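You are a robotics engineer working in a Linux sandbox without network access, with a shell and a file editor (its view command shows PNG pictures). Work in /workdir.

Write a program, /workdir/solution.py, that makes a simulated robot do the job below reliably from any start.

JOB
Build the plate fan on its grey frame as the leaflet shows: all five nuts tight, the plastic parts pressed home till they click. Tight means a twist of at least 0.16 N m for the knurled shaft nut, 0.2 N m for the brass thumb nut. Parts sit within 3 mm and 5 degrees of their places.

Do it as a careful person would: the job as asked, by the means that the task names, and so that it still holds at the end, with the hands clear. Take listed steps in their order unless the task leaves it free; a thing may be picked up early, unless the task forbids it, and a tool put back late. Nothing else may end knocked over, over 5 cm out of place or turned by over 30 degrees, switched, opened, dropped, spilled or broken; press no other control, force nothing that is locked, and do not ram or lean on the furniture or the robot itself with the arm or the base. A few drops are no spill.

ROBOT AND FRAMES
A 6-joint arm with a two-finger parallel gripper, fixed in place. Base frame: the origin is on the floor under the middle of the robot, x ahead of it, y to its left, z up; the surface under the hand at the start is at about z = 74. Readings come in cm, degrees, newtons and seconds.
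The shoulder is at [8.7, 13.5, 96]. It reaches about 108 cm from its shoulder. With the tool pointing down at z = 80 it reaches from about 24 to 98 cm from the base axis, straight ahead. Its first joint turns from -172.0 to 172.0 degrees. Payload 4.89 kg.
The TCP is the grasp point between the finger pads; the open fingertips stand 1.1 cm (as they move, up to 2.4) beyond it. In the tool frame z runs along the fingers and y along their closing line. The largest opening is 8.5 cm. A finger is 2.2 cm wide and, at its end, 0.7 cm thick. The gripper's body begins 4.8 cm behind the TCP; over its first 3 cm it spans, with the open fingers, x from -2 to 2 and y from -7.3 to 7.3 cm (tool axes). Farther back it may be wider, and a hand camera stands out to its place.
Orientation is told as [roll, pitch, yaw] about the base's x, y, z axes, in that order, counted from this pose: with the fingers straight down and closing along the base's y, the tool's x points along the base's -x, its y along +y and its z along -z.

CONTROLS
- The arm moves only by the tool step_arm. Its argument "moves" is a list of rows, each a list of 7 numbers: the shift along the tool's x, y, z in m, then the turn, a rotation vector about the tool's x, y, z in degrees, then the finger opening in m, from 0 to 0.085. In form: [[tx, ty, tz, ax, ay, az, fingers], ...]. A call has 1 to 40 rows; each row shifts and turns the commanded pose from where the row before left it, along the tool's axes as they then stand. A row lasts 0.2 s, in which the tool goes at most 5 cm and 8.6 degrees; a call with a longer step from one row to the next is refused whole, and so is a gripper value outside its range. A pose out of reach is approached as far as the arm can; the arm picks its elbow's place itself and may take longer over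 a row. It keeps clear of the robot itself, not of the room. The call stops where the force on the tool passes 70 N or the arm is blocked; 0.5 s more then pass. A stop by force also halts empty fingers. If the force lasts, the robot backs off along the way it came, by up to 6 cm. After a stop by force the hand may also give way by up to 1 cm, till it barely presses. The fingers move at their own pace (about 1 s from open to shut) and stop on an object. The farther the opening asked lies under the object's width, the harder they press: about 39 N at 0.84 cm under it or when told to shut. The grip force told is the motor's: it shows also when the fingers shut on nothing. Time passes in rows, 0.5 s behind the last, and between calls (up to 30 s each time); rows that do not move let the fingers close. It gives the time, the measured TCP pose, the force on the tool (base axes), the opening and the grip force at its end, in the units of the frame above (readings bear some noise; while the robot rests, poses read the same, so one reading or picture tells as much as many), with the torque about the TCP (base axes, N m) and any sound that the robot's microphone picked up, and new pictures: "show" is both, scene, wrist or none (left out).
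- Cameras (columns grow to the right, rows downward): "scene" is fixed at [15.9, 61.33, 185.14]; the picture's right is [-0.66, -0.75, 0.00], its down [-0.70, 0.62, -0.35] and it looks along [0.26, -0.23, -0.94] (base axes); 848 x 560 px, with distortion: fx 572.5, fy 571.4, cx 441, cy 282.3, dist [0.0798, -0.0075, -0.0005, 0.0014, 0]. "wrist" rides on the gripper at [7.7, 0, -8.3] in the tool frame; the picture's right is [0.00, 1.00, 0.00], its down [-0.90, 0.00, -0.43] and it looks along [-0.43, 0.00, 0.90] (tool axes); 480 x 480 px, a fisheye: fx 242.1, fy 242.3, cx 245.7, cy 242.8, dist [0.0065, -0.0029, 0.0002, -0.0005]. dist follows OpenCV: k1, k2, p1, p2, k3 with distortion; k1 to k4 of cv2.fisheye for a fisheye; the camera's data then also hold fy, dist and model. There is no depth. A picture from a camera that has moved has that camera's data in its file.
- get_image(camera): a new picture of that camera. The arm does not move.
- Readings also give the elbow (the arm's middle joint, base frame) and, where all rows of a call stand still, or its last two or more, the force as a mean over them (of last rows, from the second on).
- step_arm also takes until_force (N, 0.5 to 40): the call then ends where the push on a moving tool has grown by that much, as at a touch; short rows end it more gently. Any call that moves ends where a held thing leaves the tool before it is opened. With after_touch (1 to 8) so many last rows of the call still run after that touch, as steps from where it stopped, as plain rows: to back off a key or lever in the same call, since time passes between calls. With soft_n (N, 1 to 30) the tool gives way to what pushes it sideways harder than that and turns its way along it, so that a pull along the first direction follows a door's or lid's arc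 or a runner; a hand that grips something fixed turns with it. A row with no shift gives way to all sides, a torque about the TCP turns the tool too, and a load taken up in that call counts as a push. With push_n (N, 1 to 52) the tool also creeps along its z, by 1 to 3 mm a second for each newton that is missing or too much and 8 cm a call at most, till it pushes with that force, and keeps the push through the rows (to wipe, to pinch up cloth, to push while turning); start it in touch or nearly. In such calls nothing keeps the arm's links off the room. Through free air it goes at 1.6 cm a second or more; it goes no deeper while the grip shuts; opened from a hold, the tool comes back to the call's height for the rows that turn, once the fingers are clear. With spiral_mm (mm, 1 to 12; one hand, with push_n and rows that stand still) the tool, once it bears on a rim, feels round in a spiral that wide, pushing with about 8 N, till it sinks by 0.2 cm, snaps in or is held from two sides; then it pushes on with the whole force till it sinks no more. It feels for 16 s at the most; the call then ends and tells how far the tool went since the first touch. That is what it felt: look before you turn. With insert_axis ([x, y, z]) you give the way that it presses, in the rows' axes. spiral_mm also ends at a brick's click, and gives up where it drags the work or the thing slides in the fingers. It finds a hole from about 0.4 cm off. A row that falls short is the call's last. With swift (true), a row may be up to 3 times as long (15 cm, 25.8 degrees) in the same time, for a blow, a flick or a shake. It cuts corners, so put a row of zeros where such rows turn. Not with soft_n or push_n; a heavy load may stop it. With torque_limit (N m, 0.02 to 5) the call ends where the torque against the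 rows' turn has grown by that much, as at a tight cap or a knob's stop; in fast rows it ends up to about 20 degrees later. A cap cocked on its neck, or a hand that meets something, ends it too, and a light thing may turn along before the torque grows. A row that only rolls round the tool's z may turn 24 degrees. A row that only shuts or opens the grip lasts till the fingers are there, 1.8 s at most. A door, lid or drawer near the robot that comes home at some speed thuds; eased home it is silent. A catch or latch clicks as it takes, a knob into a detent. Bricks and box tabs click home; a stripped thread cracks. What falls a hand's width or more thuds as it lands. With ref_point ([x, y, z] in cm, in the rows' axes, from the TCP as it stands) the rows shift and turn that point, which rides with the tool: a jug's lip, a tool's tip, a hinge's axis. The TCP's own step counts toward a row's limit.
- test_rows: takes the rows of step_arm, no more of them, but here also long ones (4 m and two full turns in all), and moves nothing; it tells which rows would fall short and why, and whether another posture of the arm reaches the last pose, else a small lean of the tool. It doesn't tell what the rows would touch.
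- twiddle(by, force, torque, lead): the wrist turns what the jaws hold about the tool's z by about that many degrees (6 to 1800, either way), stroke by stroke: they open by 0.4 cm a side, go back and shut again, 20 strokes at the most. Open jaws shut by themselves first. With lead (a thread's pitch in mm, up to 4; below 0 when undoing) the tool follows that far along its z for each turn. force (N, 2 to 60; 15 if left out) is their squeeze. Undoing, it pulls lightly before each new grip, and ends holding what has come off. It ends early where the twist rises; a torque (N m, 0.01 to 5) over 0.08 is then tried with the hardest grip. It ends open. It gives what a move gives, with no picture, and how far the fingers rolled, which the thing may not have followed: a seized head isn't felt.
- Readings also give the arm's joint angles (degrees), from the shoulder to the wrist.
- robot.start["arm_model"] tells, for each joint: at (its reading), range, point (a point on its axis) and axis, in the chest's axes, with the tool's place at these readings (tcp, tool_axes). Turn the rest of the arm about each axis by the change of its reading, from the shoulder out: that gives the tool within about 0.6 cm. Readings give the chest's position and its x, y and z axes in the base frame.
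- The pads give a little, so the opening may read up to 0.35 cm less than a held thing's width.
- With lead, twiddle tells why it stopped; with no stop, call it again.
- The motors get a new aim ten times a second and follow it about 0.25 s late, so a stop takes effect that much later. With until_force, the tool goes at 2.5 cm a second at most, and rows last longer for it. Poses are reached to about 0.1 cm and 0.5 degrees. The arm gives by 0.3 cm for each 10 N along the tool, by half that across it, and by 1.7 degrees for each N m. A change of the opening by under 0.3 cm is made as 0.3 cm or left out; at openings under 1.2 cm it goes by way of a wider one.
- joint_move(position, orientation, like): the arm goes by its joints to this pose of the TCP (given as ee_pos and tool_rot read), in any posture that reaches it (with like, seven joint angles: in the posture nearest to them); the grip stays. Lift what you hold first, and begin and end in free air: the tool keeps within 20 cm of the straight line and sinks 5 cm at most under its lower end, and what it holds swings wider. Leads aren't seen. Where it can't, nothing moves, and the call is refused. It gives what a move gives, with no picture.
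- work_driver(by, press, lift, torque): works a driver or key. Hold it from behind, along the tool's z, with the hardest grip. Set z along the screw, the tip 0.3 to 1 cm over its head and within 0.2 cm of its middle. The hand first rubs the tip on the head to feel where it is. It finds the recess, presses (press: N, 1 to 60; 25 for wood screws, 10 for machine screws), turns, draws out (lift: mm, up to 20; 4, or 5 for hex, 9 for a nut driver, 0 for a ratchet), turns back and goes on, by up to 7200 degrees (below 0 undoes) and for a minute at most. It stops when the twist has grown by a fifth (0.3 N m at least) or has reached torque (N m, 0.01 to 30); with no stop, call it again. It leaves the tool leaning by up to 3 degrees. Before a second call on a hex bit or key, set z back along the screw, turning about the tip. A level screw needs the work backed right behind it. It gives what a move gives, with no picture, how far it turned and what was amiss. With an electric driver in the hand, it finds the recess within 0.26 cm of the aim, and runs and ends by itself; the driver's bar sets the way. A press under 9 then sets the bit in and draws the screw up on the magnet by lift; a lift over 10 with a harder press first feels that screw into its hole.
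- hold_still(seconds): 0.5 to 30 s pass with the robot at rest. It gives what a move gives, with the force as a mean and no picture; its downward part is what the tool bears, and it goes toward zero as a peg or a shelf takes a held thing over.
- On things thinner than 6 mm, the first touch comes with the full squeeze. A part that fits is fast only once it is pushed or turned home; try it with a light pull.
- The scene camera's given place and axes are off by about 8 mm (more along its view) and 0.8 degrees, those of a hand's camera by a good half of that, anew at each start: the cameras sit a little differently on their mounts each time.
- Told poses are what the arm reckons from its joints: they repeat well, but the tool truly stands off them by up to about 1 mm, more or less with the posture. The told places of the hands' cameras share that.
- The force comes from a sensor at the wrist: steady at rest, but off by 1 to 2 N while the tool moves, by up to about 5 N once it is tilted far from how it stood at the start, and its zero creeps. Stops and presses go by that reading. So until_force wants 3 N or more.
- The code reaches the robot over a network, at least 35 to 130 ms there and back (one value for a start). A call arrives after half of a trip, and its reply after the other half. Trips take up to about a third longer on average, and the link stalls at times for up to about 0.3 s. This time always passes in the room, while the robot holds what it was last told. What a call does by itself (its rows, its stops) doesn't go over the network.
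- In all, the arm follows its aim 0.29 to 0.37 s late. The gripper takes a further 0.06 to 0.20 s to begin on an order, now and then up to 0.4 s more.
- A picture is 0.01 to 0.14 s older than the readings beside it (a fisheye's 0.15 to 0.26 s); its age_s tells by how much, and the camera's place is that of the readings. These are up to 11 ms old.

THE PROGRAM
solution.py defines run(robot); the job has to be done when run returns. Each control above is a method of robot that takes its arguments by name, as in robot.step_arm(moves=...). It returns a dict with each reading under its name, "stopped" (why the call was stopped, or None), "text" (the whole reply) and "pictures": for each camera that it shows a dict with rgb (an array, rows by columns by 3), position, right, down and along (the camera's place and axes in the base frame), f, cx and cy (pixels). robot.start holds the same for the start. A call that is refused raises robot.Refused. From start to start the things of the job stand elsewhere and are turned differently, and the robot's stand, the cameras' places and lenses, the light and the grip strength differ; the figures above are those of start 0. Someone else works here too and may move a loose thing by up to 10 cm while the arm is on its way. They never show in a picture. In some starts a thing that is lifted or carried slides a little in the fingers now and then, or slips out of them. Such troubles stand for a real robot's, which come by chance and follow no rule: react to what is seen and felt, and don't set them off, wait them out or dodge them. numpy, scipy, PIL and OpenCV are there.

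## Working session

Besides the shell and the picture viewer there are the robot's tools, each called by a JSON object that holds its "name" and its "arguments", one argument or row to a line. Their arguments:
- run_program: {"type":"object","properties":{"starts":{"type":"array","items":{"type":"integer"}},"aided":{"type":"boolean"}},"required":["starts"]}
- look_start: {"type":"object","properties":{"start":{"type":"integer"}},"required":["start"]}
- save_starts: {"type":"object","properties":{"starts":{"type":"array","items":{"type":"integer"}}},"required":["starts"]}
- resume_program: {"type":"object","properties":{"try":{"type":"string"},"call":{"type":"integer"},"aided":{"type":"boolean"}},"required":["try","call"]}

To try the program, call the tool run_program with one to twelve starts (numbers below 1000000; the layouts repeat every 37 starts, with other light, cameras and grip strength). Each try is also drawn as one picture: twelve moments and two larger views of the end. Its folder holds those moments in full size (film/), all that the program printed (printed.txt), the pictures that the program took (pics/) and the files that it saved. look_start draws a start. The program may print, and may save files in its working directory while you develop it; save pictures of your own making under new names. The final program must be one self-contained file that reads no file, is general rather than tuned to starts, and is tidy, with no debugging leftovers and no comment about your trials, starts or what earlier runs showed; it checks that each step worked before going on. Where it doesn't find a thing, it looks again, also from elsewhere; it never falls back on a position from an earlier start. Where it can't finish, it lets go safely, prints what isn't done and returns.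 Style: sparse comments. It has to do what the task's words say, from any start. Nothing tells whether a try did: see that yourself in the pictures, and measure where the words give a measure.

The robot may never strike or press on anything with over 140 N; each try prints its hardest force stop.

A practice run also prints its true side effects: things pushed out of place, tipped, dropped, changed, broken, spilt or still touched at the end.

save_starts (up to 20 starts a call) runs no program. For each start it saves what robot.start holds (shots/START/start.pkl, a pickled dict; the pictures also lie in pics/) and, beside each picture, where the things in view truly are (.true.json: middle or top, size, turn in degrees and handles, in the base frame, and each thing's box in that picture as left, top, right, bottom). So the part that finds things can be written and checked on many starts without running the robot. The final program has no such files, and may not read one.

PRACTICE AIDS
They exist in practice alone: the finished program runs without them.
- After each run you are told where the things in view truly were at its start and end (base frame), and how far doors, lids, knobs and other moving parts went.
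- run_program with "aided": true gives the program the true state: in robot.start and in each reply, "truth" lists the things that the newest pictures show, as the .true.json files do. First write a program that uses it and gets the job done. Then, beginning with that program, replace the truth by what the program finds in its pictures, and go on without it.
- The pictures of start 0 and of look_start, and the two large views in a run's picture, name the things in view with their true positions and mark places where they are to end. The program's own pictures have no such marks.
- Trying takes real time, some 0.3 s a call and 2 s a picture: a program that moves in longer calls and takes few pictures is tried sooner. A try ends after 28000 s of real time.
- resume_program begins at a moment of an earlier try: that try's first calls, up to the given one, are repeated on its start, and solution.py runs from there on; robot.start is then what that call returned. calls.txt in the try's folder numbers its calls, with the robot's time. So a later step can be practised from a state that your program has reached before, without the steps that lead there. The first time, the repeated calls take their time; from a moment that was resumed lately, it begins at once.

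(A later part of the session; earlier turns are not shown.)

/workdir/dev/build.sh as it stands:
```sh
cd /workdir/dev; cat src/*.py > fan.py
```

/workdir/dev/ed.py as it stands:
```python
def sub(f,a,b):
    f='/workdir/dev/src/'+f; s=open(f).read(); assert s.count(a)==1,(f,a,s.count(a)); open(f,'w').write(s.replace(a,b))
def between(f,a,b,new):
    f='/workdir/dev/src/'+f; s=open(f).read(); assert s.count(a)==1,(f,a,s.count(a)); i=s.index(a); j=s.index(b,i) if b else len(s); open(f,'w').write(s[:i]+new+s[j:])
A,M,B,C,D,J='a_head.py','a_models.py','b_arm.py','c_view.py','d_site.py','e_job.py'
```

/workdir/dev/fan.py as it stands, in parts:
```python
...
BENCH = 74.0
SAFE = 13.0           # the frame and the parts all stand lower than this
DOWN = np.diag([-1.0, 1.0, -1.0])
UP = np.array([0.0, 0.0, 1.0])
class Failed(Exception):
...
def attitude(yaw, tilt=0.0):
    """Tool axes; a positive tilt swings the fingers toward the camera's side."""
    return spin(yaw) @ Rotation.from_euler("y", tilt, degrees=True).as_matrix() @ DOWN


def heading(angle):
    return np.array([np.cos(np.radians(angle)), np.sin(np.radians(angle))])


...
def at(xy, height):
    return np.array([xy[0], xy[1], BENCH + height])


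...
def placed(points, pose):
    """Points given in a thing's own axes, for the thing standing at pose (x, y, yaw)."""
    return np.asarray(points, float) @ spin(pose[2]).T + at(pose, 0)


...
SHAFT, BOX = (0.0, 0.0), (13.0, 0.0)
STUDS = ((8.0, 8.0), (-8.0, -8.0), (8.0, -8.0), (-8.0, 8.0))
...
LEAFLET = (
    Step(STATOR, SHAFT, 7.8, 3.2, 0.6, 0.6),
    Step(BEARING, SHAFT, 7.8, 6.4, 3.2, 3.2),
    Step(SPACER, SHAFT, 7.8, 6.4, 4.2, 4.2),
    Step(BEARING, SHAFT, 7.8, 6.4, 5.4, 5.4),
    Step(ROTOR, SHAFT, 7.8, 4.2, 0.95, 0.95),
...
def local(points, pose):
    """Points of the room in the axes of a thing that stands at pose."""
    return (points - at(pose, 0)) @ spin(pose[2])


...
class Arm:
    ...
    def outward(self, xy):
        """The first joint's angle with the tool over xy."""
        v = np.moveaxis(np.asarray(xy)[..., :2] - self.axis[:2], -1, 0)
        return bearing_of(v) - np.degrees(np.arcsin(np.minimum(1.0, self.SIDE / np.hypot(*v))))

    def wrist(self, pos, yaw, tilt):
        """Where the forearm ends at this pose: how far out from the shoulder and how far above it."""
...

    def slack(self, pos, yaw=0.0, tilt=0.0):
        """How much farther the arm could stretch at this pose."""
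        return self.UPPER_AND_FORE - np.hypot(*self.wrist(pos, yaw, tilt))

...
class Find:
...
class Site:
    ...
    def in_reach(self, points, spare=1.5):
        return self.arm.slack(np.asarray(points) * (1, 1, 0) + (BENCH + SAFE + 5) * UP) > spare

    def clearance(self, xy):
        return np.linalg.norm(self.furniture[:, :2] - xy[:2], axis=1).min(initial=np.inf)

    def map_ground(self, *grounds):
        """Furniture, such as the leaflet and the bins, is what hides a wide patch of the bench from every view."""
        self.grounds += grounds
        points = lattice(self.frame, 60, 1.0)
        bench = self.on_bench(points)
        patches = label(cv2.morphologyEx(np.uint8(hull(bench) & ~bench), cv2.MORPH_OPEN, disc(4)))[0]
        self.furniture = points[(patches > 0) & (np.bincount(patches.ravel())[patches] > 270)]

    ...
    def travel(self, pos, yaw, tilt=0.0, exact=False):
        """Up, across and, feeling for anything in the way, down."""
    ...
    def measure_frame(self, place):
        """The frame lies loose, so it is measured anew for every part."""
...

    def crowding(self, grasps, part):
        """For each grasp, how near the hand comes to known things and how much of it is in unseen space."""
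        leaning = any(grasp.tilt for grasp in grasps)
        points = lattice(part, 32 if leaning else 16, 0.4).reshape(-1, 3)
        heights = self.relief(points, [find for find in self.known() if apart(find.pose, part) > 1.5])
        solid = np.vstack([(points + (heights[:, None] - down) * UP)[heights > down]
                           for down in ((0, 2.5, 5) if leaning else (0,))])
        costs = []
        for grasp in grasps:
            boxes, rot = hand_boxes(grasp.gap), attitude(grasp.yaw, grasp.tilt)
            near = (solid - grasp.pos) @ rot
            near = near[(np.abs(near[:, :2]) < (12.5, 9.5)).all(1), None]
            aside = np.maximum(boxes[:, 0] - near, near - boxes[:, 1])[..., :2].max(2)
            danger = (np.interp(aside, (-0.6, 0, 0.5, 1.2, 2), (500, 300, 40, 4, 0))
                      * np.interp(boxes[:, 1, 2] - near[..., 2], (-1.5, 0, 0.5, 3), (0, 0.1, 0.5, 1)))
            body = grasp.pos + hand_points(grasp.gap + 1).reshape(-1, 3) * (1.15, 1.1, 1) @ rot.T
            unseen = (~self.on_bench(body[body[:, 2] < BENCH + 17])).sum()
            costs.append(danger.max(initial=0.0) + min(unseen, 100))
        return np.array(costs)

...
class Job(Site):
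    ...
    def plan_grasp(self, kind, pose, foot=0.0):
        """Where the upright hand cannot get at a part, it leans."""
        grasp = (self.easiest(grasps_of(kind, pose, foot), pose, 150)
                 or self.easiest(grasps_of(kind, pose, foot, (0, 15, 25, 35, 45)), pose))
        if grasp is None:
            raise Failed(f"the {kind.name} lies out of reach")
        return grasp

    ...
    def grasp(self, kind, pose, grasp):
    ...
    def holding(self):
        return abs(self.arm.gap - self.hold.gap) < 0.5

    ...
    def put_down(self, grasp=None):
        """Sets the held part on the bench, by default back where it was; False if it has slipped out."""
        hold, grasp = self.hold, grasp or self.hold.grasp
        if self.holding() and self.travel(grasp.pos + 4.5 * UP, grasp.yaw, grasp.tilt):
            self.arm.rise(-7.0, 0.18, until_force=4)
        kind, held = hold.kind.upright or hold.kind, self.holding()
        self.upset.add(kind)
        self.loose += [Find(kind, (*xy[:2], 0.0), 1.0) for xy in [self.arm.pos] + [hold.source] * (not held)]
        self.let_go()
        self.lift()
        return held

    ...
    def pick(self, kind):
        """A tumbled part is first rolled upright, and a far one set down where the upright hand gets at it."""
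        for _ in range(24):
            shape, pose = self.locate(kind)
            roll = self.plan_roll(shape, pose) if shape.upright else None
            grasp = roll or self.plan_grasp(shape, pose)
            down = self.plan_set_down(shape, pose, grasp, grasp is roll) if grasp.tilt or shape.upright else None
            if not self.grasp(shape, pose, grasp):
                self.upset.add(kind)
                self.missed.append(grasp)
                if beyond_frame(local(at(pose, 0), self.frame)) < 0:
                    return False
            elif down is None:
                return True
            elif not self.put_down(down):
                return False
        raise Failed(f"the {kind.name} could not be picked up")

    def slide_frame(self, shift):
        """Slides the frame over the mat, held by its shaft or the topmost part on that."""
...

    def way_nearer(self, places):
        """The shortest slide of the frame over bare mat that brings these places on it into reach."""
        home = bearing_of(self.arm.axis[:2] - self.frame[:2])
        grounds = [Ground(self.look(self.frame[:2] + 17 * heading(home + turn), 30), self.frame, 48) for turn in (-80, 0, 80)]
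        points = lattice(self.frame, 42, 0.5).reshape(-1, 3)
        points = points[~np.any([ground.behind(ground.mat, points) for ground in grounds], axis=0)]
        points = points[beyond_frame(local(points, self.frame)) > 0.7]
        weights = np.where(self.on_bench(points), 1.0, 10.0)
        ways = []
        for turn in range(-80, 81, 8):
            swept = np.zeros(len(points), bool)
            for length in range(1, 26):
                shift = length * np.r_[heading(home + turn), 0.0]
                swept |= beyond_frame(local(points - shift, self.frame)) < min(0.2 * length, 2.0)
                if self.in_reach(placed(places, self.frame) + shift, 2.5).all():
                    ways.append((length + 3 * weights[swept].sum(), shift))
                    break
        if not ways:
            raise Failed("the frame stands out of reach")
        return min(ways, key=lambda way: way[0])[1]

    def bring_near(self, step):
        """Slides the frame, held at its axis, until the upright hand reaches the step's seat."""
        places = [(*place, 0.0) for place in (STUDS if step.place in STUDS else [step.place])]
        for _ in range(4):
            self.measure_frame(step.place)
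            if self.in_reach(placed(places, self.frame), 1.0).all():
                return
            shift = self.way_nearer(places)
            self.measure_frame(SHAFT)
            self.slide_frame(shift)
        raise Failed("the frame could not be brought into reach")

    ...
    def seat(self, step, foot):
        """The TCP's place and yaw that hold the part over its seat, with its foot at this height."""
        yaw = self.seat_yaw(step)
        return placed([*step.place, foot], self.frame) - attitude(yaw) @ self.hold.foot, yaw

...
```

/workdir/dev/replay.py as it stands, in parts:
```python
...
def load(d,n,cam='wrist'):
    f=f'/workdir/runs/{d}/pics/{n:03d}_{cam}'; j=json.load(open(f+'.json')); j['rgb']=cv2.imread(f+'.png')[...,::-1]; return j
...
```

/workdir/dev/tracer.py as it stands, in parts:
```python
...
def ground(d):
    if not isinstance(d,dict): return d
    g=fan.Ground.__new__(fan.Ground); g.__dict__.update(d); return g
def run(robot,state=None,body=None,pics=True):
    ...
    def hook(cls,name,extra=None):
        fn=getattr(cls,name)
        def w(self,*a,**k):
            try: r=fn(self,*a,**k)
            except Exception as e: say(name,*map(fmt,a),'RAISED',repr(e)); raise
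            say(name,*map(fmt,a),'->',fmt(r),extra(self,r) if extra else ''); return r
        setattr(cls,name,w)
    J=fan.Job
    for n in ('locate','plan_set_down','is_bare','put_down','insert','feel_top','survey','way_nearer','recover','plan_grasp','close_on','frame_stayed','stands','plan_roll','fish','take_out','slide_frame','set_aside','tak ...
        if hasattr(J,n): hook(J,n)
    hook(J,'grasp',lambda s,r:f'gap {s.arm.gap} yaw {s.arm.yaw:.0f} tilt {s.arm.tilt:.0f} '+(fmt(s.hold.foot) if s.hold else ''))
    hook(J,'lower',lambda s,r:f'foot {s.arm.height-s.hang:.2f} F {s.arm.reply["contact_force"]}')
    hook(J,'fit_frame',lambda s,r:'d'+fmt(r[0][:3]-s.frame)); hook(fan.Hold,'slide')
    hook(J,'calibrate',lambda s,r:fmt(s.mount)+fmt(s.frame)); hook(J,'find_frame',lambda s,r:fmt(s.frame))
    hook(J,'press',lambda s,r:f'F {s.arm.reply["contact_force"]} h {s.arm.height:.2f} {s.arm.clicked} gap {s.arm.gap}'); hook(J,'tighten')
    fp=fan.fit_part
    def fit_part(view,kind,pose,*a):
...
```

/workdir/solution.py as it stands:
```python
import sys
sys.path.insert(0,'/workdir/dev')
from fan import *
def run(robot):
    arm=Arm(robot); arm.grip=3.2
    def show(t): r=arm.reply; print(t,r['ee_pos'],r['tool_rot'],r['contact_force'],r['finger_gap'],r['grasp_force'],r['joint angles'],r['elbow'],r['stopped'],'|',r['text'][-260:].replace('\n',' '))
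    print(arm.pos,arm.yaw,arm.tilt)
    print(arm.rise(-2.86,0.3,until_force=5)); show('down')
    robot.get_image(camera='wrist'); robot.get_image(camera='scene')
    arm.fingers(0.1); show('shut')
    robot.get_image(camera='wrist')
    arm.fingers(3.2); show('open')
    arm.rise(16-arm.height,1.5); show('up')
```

```bash
cd /workdir/dev; cat > e12.py <<'E'
from ed import *
sub(B,"    def slack(self, pos, yaw=0.0, tilt=0.0):",'''    def links(self, pos, yaw, tilt):
        """Points along the middle of the wrist's joints, from the back of the hand to the forearm."""
        fingers = attitude(yaw, tilt)[:, 2]
        flange = pos - self.HAND * fingers
        out, (reach, rise) = self.outward(flange), self.wrist(pos, yaw, tilt)
        end = self.axis + (*reach * heading(out), rise)
        corners = [flange - 5 * fingers, flange, end + (*self.SIDE * heading(out + 90), 0.0), end]
        return np.linspace(corners[:-1], corners[1:], 4).reshape(-1, 3)

    def slack(self, pos, yaw=0.0, tilt=0.0):''')
sub(D,"    def crowding(self, grasps, part):\n        \"\"\"For each grasp, how near the hand comes to known things and how much of it is in unseen space.\"\"\"",
'''    def wrist_room(self, grasp, frame):
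        """How far the wrist's joints keep from a box round the frame's studs."""
        links = local(self.arm.links(*grasp.pose), frame)
        return np.linalg.norm(np.maximum(np.abs(links) - (*STUDS[0], 11.0), 0), axis=1).min()

    def wrist_danger(self, grasp):
        """A leaning hand brings the wrist down to the height of the frame and the furniture."""
        links = self.arm.links(*grasp.pose)
        aside = min(self.clearance(link) + 0.3 * (link[2] - BENCH - 14) for link in links)
        return np.interp(aside, (4, 7, 10), (300, 100, 0)) + 110 * (self.wrist_room(grasp, self.frame) < WRIST_ROOM)

    def crowding(self, grasps, part):
        """For each grasp, how near hand and wrist come to known things and how much of the hand is in unseen space."""''')
sub(D,"costs.append(danger.max(initial=0.0) + min(unseen, 100))","costs.append(danger.max(initial=0.0) + min(unseen, 100) + (self.wrist_danger(grasp) if grasp.tilt else 0))")
sub(A,"DOWN = np.diag","WRIST_ROOM = 6.8      # the radius of the wrist's joints, with some to spare\nDOWN = np.diag")
between(J,"    def way_nearer(self, places):","        home = bearing_of",'''    def way_for_frame(self, suits):
        """The shortest slide of the frame over bare mat to a pose that suits."""
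''')
sub(J,"if self.in_reach(placed(places, self.frame) + shift, 2.5).all():","if suits(self.frame + shift):")
sub(J,'''            raise Failed("the frame stands out of reach")
        return min(ways, key=lambda way: way[0])[1]
''','''            raise Failed("no better place was found for the frame")
        return min(ways, key=lambda way: way[0])[1]

    def move_frame(self, suits):
        shift = self.way_for_frame(suits)
        self.measure_frame(SHAFT)
        self.slide_frame(shift)
''')
sub(J,'''            shift = self.way_nearer(places)
            self.measure_frame(SHAFT)
            self.slide_frame(shift)
''','''            self.move_frame(lambda frame: self.in_reach(placed(places, frame), 2.5).all())
''')
sub(J,'''"""Slides the frame, held at its axis, until the upright hand reaches the step's seat."""''','''"""Moves the frame until the upright hand reaches the step's seat."""''')
sub(J,'''            grasp = roll or self.plan_grasp(shape, pose)
''','''            grasp = roll or self.plan_grasp(shape, pose)
            if self.wrist_room(grasp, self.frame) < WRIST_ROOM:
                self.move_frame(lambda frame: self.wrist_room(grasp, frame) > WRIST_ROOM + 1.5)
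                self.measure_frame(SHAFT)
                continue
''')
sub(J,'''        if self.holding() and self.travel(grasp.pos + 4.5 * UP, grasp.yaw, grasp.tilt):
''','''        if self.holding() and grasp.tilt > 50:    # the wrist stays high on the way
            self.travel(at(grasp.pos, self.cruise), grasp.yaw, 25.0)
        if self.holding() and self.travel(grasp.pos + 4.5 * UP, grasp.yaw, grasp.tilt):
''')
E
python3 e12.py; sh build.sh; sed -i "s/'way_nearer'/'way_for_frame'/" tracer.py
cat > t33.py <<'E'
import re,glob,numpy as np,pickle,tracer
from fan import *
st=pickle.load(open('/workdir/shots/0/start.pkl','rb'))
class Rb: start=st
def site(f):
    s=pickle.load(open(f,'rb')); j=Job(Rb); j.frame=s['frame']; j.mount=s['mount']; j.fitted=list(LEAFLET[:s['n']]); K={q.kind.name:q.kind for q in LEAFLET}
    j.loose=[Find(K[a],*b) for a,*b in s['loose']]; j.map_ground(*[tracer.ground(g) for g in s['grounds']]); j.arm.reaches=lambda *a:True; j.is_bare=lambda *a:True; return j
if __name__=='__main__':
  rows=[]
  for d in sorted(glob.glob('/workdir/runs/02[1249]*')+glob.glob('/workdir/runs/03[13]*')+glob.glob('/workdir/runs/028*')):
    S=sorted(glob.glob(d+'/state*.pkl'),key=lambda f:int(re.findall(r'\d+',f)[-1]))
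    if not S: continue
    try: j=site(S[0])
    except Exception as e: continue
    for l in open(d+'/log.txt'):
        m=re.search(r' p\[(\S+), (\S+), (\S+)\] r\[(\S+), (\S+), (\S+)\]',l)
        if m:
            v=list(map(float,m.groups())); k=re.search(r'the (\w+) leant on something, up to (\d+)',l)
            if abs(v[4])>20 and v[2]<4.5 or k:
                L=j.arm.links(np.array(v[:3])+(0,0,74),v[5],v[4]); c=[j.clearance(p) for p in L]; a=min(x+.3*(p[2]-88) for x,p in zip(c,L))
                rows.append((a,d.split('/')[-1],l.split()[0],int(v[4]),round(min(c),1),round(v[2]),' '.join(k.groups()) if k else ''))
  seen=set()
  for r in sorted(rows):
    key=(r[1],r[3]//8,round(min(r[0],99)/2),bool(r[-1]))
    if (r[0]<11 or r[-1]) and key not in seen: seen.add(key); print(f'{r[0]:.1f}',*r[1:])
  print(len(rows),sum(r[3]>55 for r in rows))
E
time python3 t33.py
```

```text
0.2 029_start90 1150 59 0.1 2 
0.3 029_start91 1023 60 0.2 2 
0.4 031_start245 702 60 0.3 2 wrist 10
0.4 031_start245 703 60 0.3 2 
0.4 031_start230 1371 60 0.3 2 
0.4 029_start91 760 60 0.3 2 wrist 9
0.5 024_start191 967 60 0.3 2 wrist 10
0.5 024_start191 968 60 0.3 2 
0.5 031_start233 1256 60 0.1 2 
0.5 031_start232 692 59 0.2 2 wrist 8
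0.5 031_start232 693 59 0.2 2 
0.6 031_start230 1182 60 0.3 2 wrist 11
0.8 022_start121 785 59 0.2 2 wrist 6
0.8 022_start121 786 59 0.2 2 
1.2 029_start91 837 59 0.4 2 
1.4 031_start222 379 59 0.2 3 
1.5 031_start245 678 60 0.7 2 
1.6 033_start275 941 59 1.3 2 wrist 10
1.6 033_start275 942 59 1.3 2 
1.7 031_start227 646 60 0.2 2 
1.9 029_start93 1432 60 0.4 4 
2.0 031_start230 1181 60 0.3 7 wrist 5
2.3 028_start54 1081 -30 0.2 3 
3.1 029_start91 1185 59 0.4 2 
3.2 033_start275 939 59 1.4 7 wrist 7
4.2 033_start275 1018 59 3.3 2 
4.3 031_start222 753 59 1.7 2 
5.0 029_start93 1464 60 4.1 3 
5.0 029_start97 1521 60 4.2 2 
5.3 033_start265 610 60 4.4 2 
5.4 029_start90 1174 59 4.6 2 
5.5 029_start97 1409 -29 2.1 4 
5.5 022_start121 807 60 2.9 3 
5.6 024_start196 1263 59 2.9 2 
5.8 031_start227 684 60 3.1 2 
5.8 029_start90 1423 59 0.8 16 wrist 16
5.8 024_start190 1310 60 3.2 2 
6.3 031_start222 324 58 1.1 16 wrist 82
6.6 031_start230 1149 59 5.8 2 
6.8 033_start264 786 59 6.0 2 
7.5 029_start97 1456 -30 4.4 3 
7.9 024_start191 707 59 7.9 2 
8.0 031_start230 909 24 3.2 4 
9.0 033_start275 909 59 8.1 2 
9.1 024_start196 1239 60 8.3 2 
9.2 022_start111 883 59 8.1 2 
9.7 024_start193 704 60 8.8 2 
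9.8 028_start54 1089 59 7.2 2 
10.1 031_start233 1131 59 9.3 2 
10.1 028_start56 524 44 8.1 3 
10.2 031_start231 1132 59 9.3 2 
10.2 031_start232 842 60 9.3 2 
10.5 029_start95 1274 60 8.0 2 
10.7 029_start93 770 60 9.9 2 
10.7 029_start96 840 -29 9.2 3 
31.0 031_start230 967 45 30.6 4 forearm 32
34.7 031_start230 968 45 30.8 15 forearm 29
898 255
real	0m2.285s
user	0m2.065s
sys	0m0.163s
```

```bash
cd /workdir/dev; sh build.sh; cp fan.py ../solution.py; wc -l fan.py; diff fan.py fan_v9.py; cat t33.py; cat tracer.py | head -80
```

```text
1659 fan.py
12d11
< WRIST_ROOM = 6.8      # the radius of the wrist's joints, with some to spare
309,317d307
<     def links(self, pos, yaw, tilt):
<         """Points along the middle of the wrist's joints, from the back of the hand to the forearm."""
<         fingers = attitude(yaw, tilt)[:, 2]
<         flange = pos - self.HAND * fingers
<         out, (reach, rise) = self.outward(flange), self.wrist(pos, yaw, tilt)
<         end = self.axis + (*reach * heading(out), rise)
<         corners = [flange - 5 * fingers, flange, end + (*self.SIDE * heading(out + 90), 0.0), end]
<         return np.linspace(corners[:-1], corners[1:], 4).reshape(-1, 3)
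< 
1181,1191d1170
<     def wrist_room(self, grasp, frame):
<         """How far the wrist's joints keep from a box round the frame's studs."""
<         links = local(self.arm.links(*grasp.pose), frame)
<         return np.linalg.norm(np.maximum(np.abs(links) - (*STUDS[0], 11.0), 0), axis=1).min()
< 
<     def wrist_danger(self, grasp):
<         """A leaning hand brings the wrist down to the height of the frame and the furniture."""
<         links = self.arm.links(*grasp.pose)
<         aside = min(self.clearance(link) + 0.3 * (link[2] - BENCH - 14) for link in links)
<         return np.interp(aside, (4, 7, 10), (300, 100, 0)) + 110 * (self.wrist_room(grasp, self.frame) < WRIST_ROOM)
< 
1193c1172
<         """For each grasp, how near hand and wrist come to known things and how much of the hand is in unseen space."""
---
>         """For each grasp, how near the hand comes to known things and how much of it is in unseen space."""
1209c1188
<             costs.append(danger.max(initial=0.0) + min(unseen, 100) + (self.wrist_danger(grasp) if grasp.tilt else 0))
---
>             costs.append(danger.max(initial=0.0) + min(unseen, 100))
1380,1381d1358
<         if self.holding() and grasp.tilt > 50:    # the wrist stays high on the way
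<             self.travel(at(grasp.pos, self.cruise), grasp.yaw, 25.0)
1404,1407d1380
<             if self.wrist_room(grasp, self.frame) < WRIST_ROOM:
<                 self.move_frame(lambda frame: self.wrist_room(grasp, frame) > WRIST_ROOM + 1.5)
<                 self.measure_frame(SHAFT)
<                 continue
1501,1502c1474,1475
<     def way_for_frame(self, suits):
<         """The shortest slide of the frame over bare mat to a pose that suits."""
---
>     def way_nearer(self, places):
>         """The shortest slide of the frame over bare mat that brings these places on it into reach."""
1515c1488
<                 if suits(self.frame + shift):
---
>                 if self.in_reach(placed(places, self.frame) + shift, 2.5).all():
1519c1492
<             raise Failed("no better place was found for the frame")
---
>             raise Failed("the frame stands out of reach")
1522,1526d1494
<     def move_frame(self, suits):
<         shift = self.way_for_frame(suits)
<         self.measure_frame(SHAFT)
<         self.slide_frame(shift)
< 
1528c1496
<         """Moves the frame until the upright hand reaches the step's seat."""
---
>         """Slides the frame, held at its axis, until the upright hand reaches the step's seat."""
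1534c1502,1504
<             self.move_frame(lambda frame: self.in_reach(placed(places, frame), 2.5).all())
---
>             shift = self.way_nearer(places)
>             self.measure_frame(SHAFT)
>             self.slide_frame(shift)
import re,glob,numpy as np,pickle,tracer
from fan import *
st=pickle.load(open('/workdir/shots/0/start.pkl','rb'))
class Rb: start=st
def site(f):
    s=pickle.load(open(f,'rb')); j=Job(Rb); j.frame=s['frame']; j.mount=s['mount']; j.fitted=list(LEAFLET[:s['n']]); K={q.kind.name:q.kind for q in LEAFLET}
    j.loose=[Find(K[a],*b) for a,*b in s['loose']]; j.map_ground(*[tracer.ground(g) for g in s['grounds']]); j.arm.reaches=lambda *a:True; j.is_bare=lambda *a:True; return j
if __name__=='__main__':
  rows=[]
  for d in sorted(glob.glob('/workdir/runs/02[1249]*')+glob.glob('/workdir/runs/03[13]*')+glob.glob('/workdir/runs/028*')):
    S=sorted(glob.glob(d+'/state*.pkl'),key=lambda f:int(re.findall(r'\d+',f)[-1]))
    if not S: continue
    try: j=site(S[0])
    except Exception as e: continue
    for l in open(d+'/log.txt'):
        m=re.search(r' p\[(\S+), (\S+), (\S+)\] r\[(\S+), (\S+), (\S+)\]',l)
        if m:
            v=list(map(float,m.groups())); k=re.search(r'the (\w+) leant on something, up to (\d+)',l)
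            if abs(v[4])>20 and v[2]<4.5 or k:
                L=j.arm.links(np.array(v[:3])+(0,0,74),v[5],v[4]); c=[j.clearance(p) for p in L]; a=min(x+.3*(p[2]-88) for x,p in zip(c,L))
                rows.append((a,d.split('/')[-1],l.split()[0],int(v[4]),round(min(c),1),round(v[2]),' '.join(k.groups()) if k else ''))
  seen=set()
  for r in sorted(rows):
    key=(r[1],r[3]//8,round(min(r[0],99)/2),bool(r[-1]))
    if (r[0]<11 or r[-1]) and key not in seen: seen.add(key); print(f'{r[0]:.1f}',*r[1:])
  print(len(rows),sum(r[3]>55 for r in rows))
import pickle,time,os,sys,numpy as np
import fan
from spy import Spy
def fmt(x):
    if isinstance(x,fan.Step): return f'{x.kind.name}@{x.place}'
    if isinstance(x,fan.Kind): return x.name+('~'+fmt(x.size[:2])+fmt(x.top) if x.upright else '')
    if isinstance(x,fan.Grasp): return 'G'+fmt((x.pos-(0,0,74),x.yaw,x.tilt,x.width))
    if isinstance(x,fan.View) or isinstance(x,list) and x and isinstance(x[0],tuple) and isinstance(x[0][0],fan.View): return 'view'
    if isinstance(x,(tuple,list,np.ndarray)): return '('+' '.join(fmt(y) for y in x)+')'
    if isinstance(x,(float,np.floating)): return f'{x:.2f}'
    return str(x)
def ground(d):
    if not isinstance(d,dict): return d
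    g=fan.Ground.__new__(fan.Ground); g.__dict__.update(d); return g
def run(robot,state=None,body=None,pics=True):
    spy=Spy(robot); t0=time.time(); ev=open('events.txt','w'); jobs=[]
    def say(*a):
        l=f'{spy.n} '+' '.join(a); ev.write(l+'\n'); ev.flush(); spy.note(l)
    def hook(cls,name,extra=None):
        fn=getattr(cls,name)
        def w(self,*a,**k):
            try: r=fn(self,*a,**k)
            except Exception as e: say(name,*map(fmt,a),'RAISED',repr(e)); raise
            say(name,*map(fmt,a),'->',fmt(r),extra(self,r) if extra else ''); return r
        setattr(cls,name,w)
    J=fan.Job
    for n in ('locate','plan_set_down','is_bare','put_down','insert','feel_top','survey','way_for_frame','recover','plan_grasp','close_on','frame_stayed','stands','plan_roll','fish','take_out','slide_frame','set_aside','take_off_seat'):
        if hasattr(J,n): hook(J,n)
    hook(J,'grasp',lambda s,r:f'gap {s.arm.gap} yaw {s.arm.yaw:.0f} tilt {s.arm.tilt:.0f} '+(fmt(s.hold.foot) if s.hold else ''))
    hook(J,'lower',lambda s,r:f'foot {s.arm.height-s.hang:.2f} F {s.arm.reply["contact_force"]}')
    hook(J,'fit_frame',lambda s,r:'d'+fmt(r[0][:3]-s.frame)); hook(fan.Hold,'slide')
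    hook(J,'calibrate',lambda s,r:fmt(s.mount)+fmt(s.frame)); hook(J,'find_frame',lambda s,r:fmt(s.frame))
    hook(J,'press',lambda s,r:f'F {s.arm.reply["contact_force"]} h {s.arm.height:.2f} {s.arm.clicked} gap {s.arm.gap}'); hook(J,'tighten')
    fp=fan.fit_part
    def fit_part(view,kind,pose,*a):
        r=fp(view,kind,pose,*a); say('fit_part',kind.name,'d'+fmt(r[0]-pose),fmt(r[1])); return r
    fan.fit_part=fit_part
    pic=J.picture
    def picture(s):
        v=pic(s); tag=sys._getframe(1).f_code.co_name
        if tag=='look': tag=sys._getframe(2).f_code.co_name.strip('<>')
        if pics: pickle.dump(dict(tag=tag,cam=v.picture,ee=s.arm.pos,rot=s.arm.rot,gap=s.arm.gap,mount=s.mount,frame=s.frame,n=len(s.fitted),truth=spy.last.get('truth')),open(f'p{spy.n:04d}_{tag}.pkl','wb'))
        return v
    J.picture=picture
    holding=J.holding
    def holding2(s):
        r=holding(s)
        if not r and not getattr(s.hold,'told',0):
            s.hold.told=1; o=spy.get_image(camera='wrist'); key={'shaft nut':'shaft nut','thumb nut':'thumb'}.get(s.hold.kind.name,s.hold.kind.name)
            pickle.dump(dict(tag='slip',cam=o['pictures']['wrist'],ee=s.arm.pos,rot=s.arm.rot,gap=s.arm.gap,mount=s.mount,frame=s.frame,n=len(s.fitted),truth=o.get('truth')),open(f'p{spy.n:04d}_slip.pkl','wb'))
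            say('SLIP False',s.hold.kind.name,'tcp',fmt(s.arm.pos-(0,0,74)),'src',fmt(s.hold.source),str([(q['centre'],q['tilt']) for q in o.get('truth',[]) if key in q['name']]))
        return r
    J.holding=holding2
    fit=J.fit
    def fit2(s,step):
        fit(s,step); say('DONE',fmt(step),f'real {time.time()-t0:.0f}s cpu {time.process_time():.0f}s')
        pickle.dump(dict(mount=s.mount,frame=s.frame,n=len(s.fitted),loose=[(f.kind.name,f.pose,f.likeness,f.rival) for f in s.loose if not f.kind.upright],grounds=[g.__dict__ for g in s.grounds],camera=s.camera),open(f'state{spy.n}.pkl','wb'))
    J.fit=fit2
    init=J.__init__
    def init2(s,r):
        if state:
            st=pickle.load(open(state,'rb')); K={q.kind.name:q.kind for q in fan.LEAFLET}
            s.robot=r; s.arm=fan.Arm(r); s.hold=None; s.upset=set(); s.missed=[]; s.furniture=np.empty((0,3))
            s.mount,s.frame,s.grounds,s.camera=st['mount'],st['frame'],[ground(g) for g in st['grounds']],st['camera']; s.fitted=list(fan.LEAFLET[:st['n']]); s.loose=[fan.Find(K[a],*b) for a,*b in st['loose']]
        else: init(s,r)
    J.__init__=init2
    if body: body(J(spy),say)
    else: fan.run(spy)
    print(f'real {time.time()-t0:.0f}s')
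```

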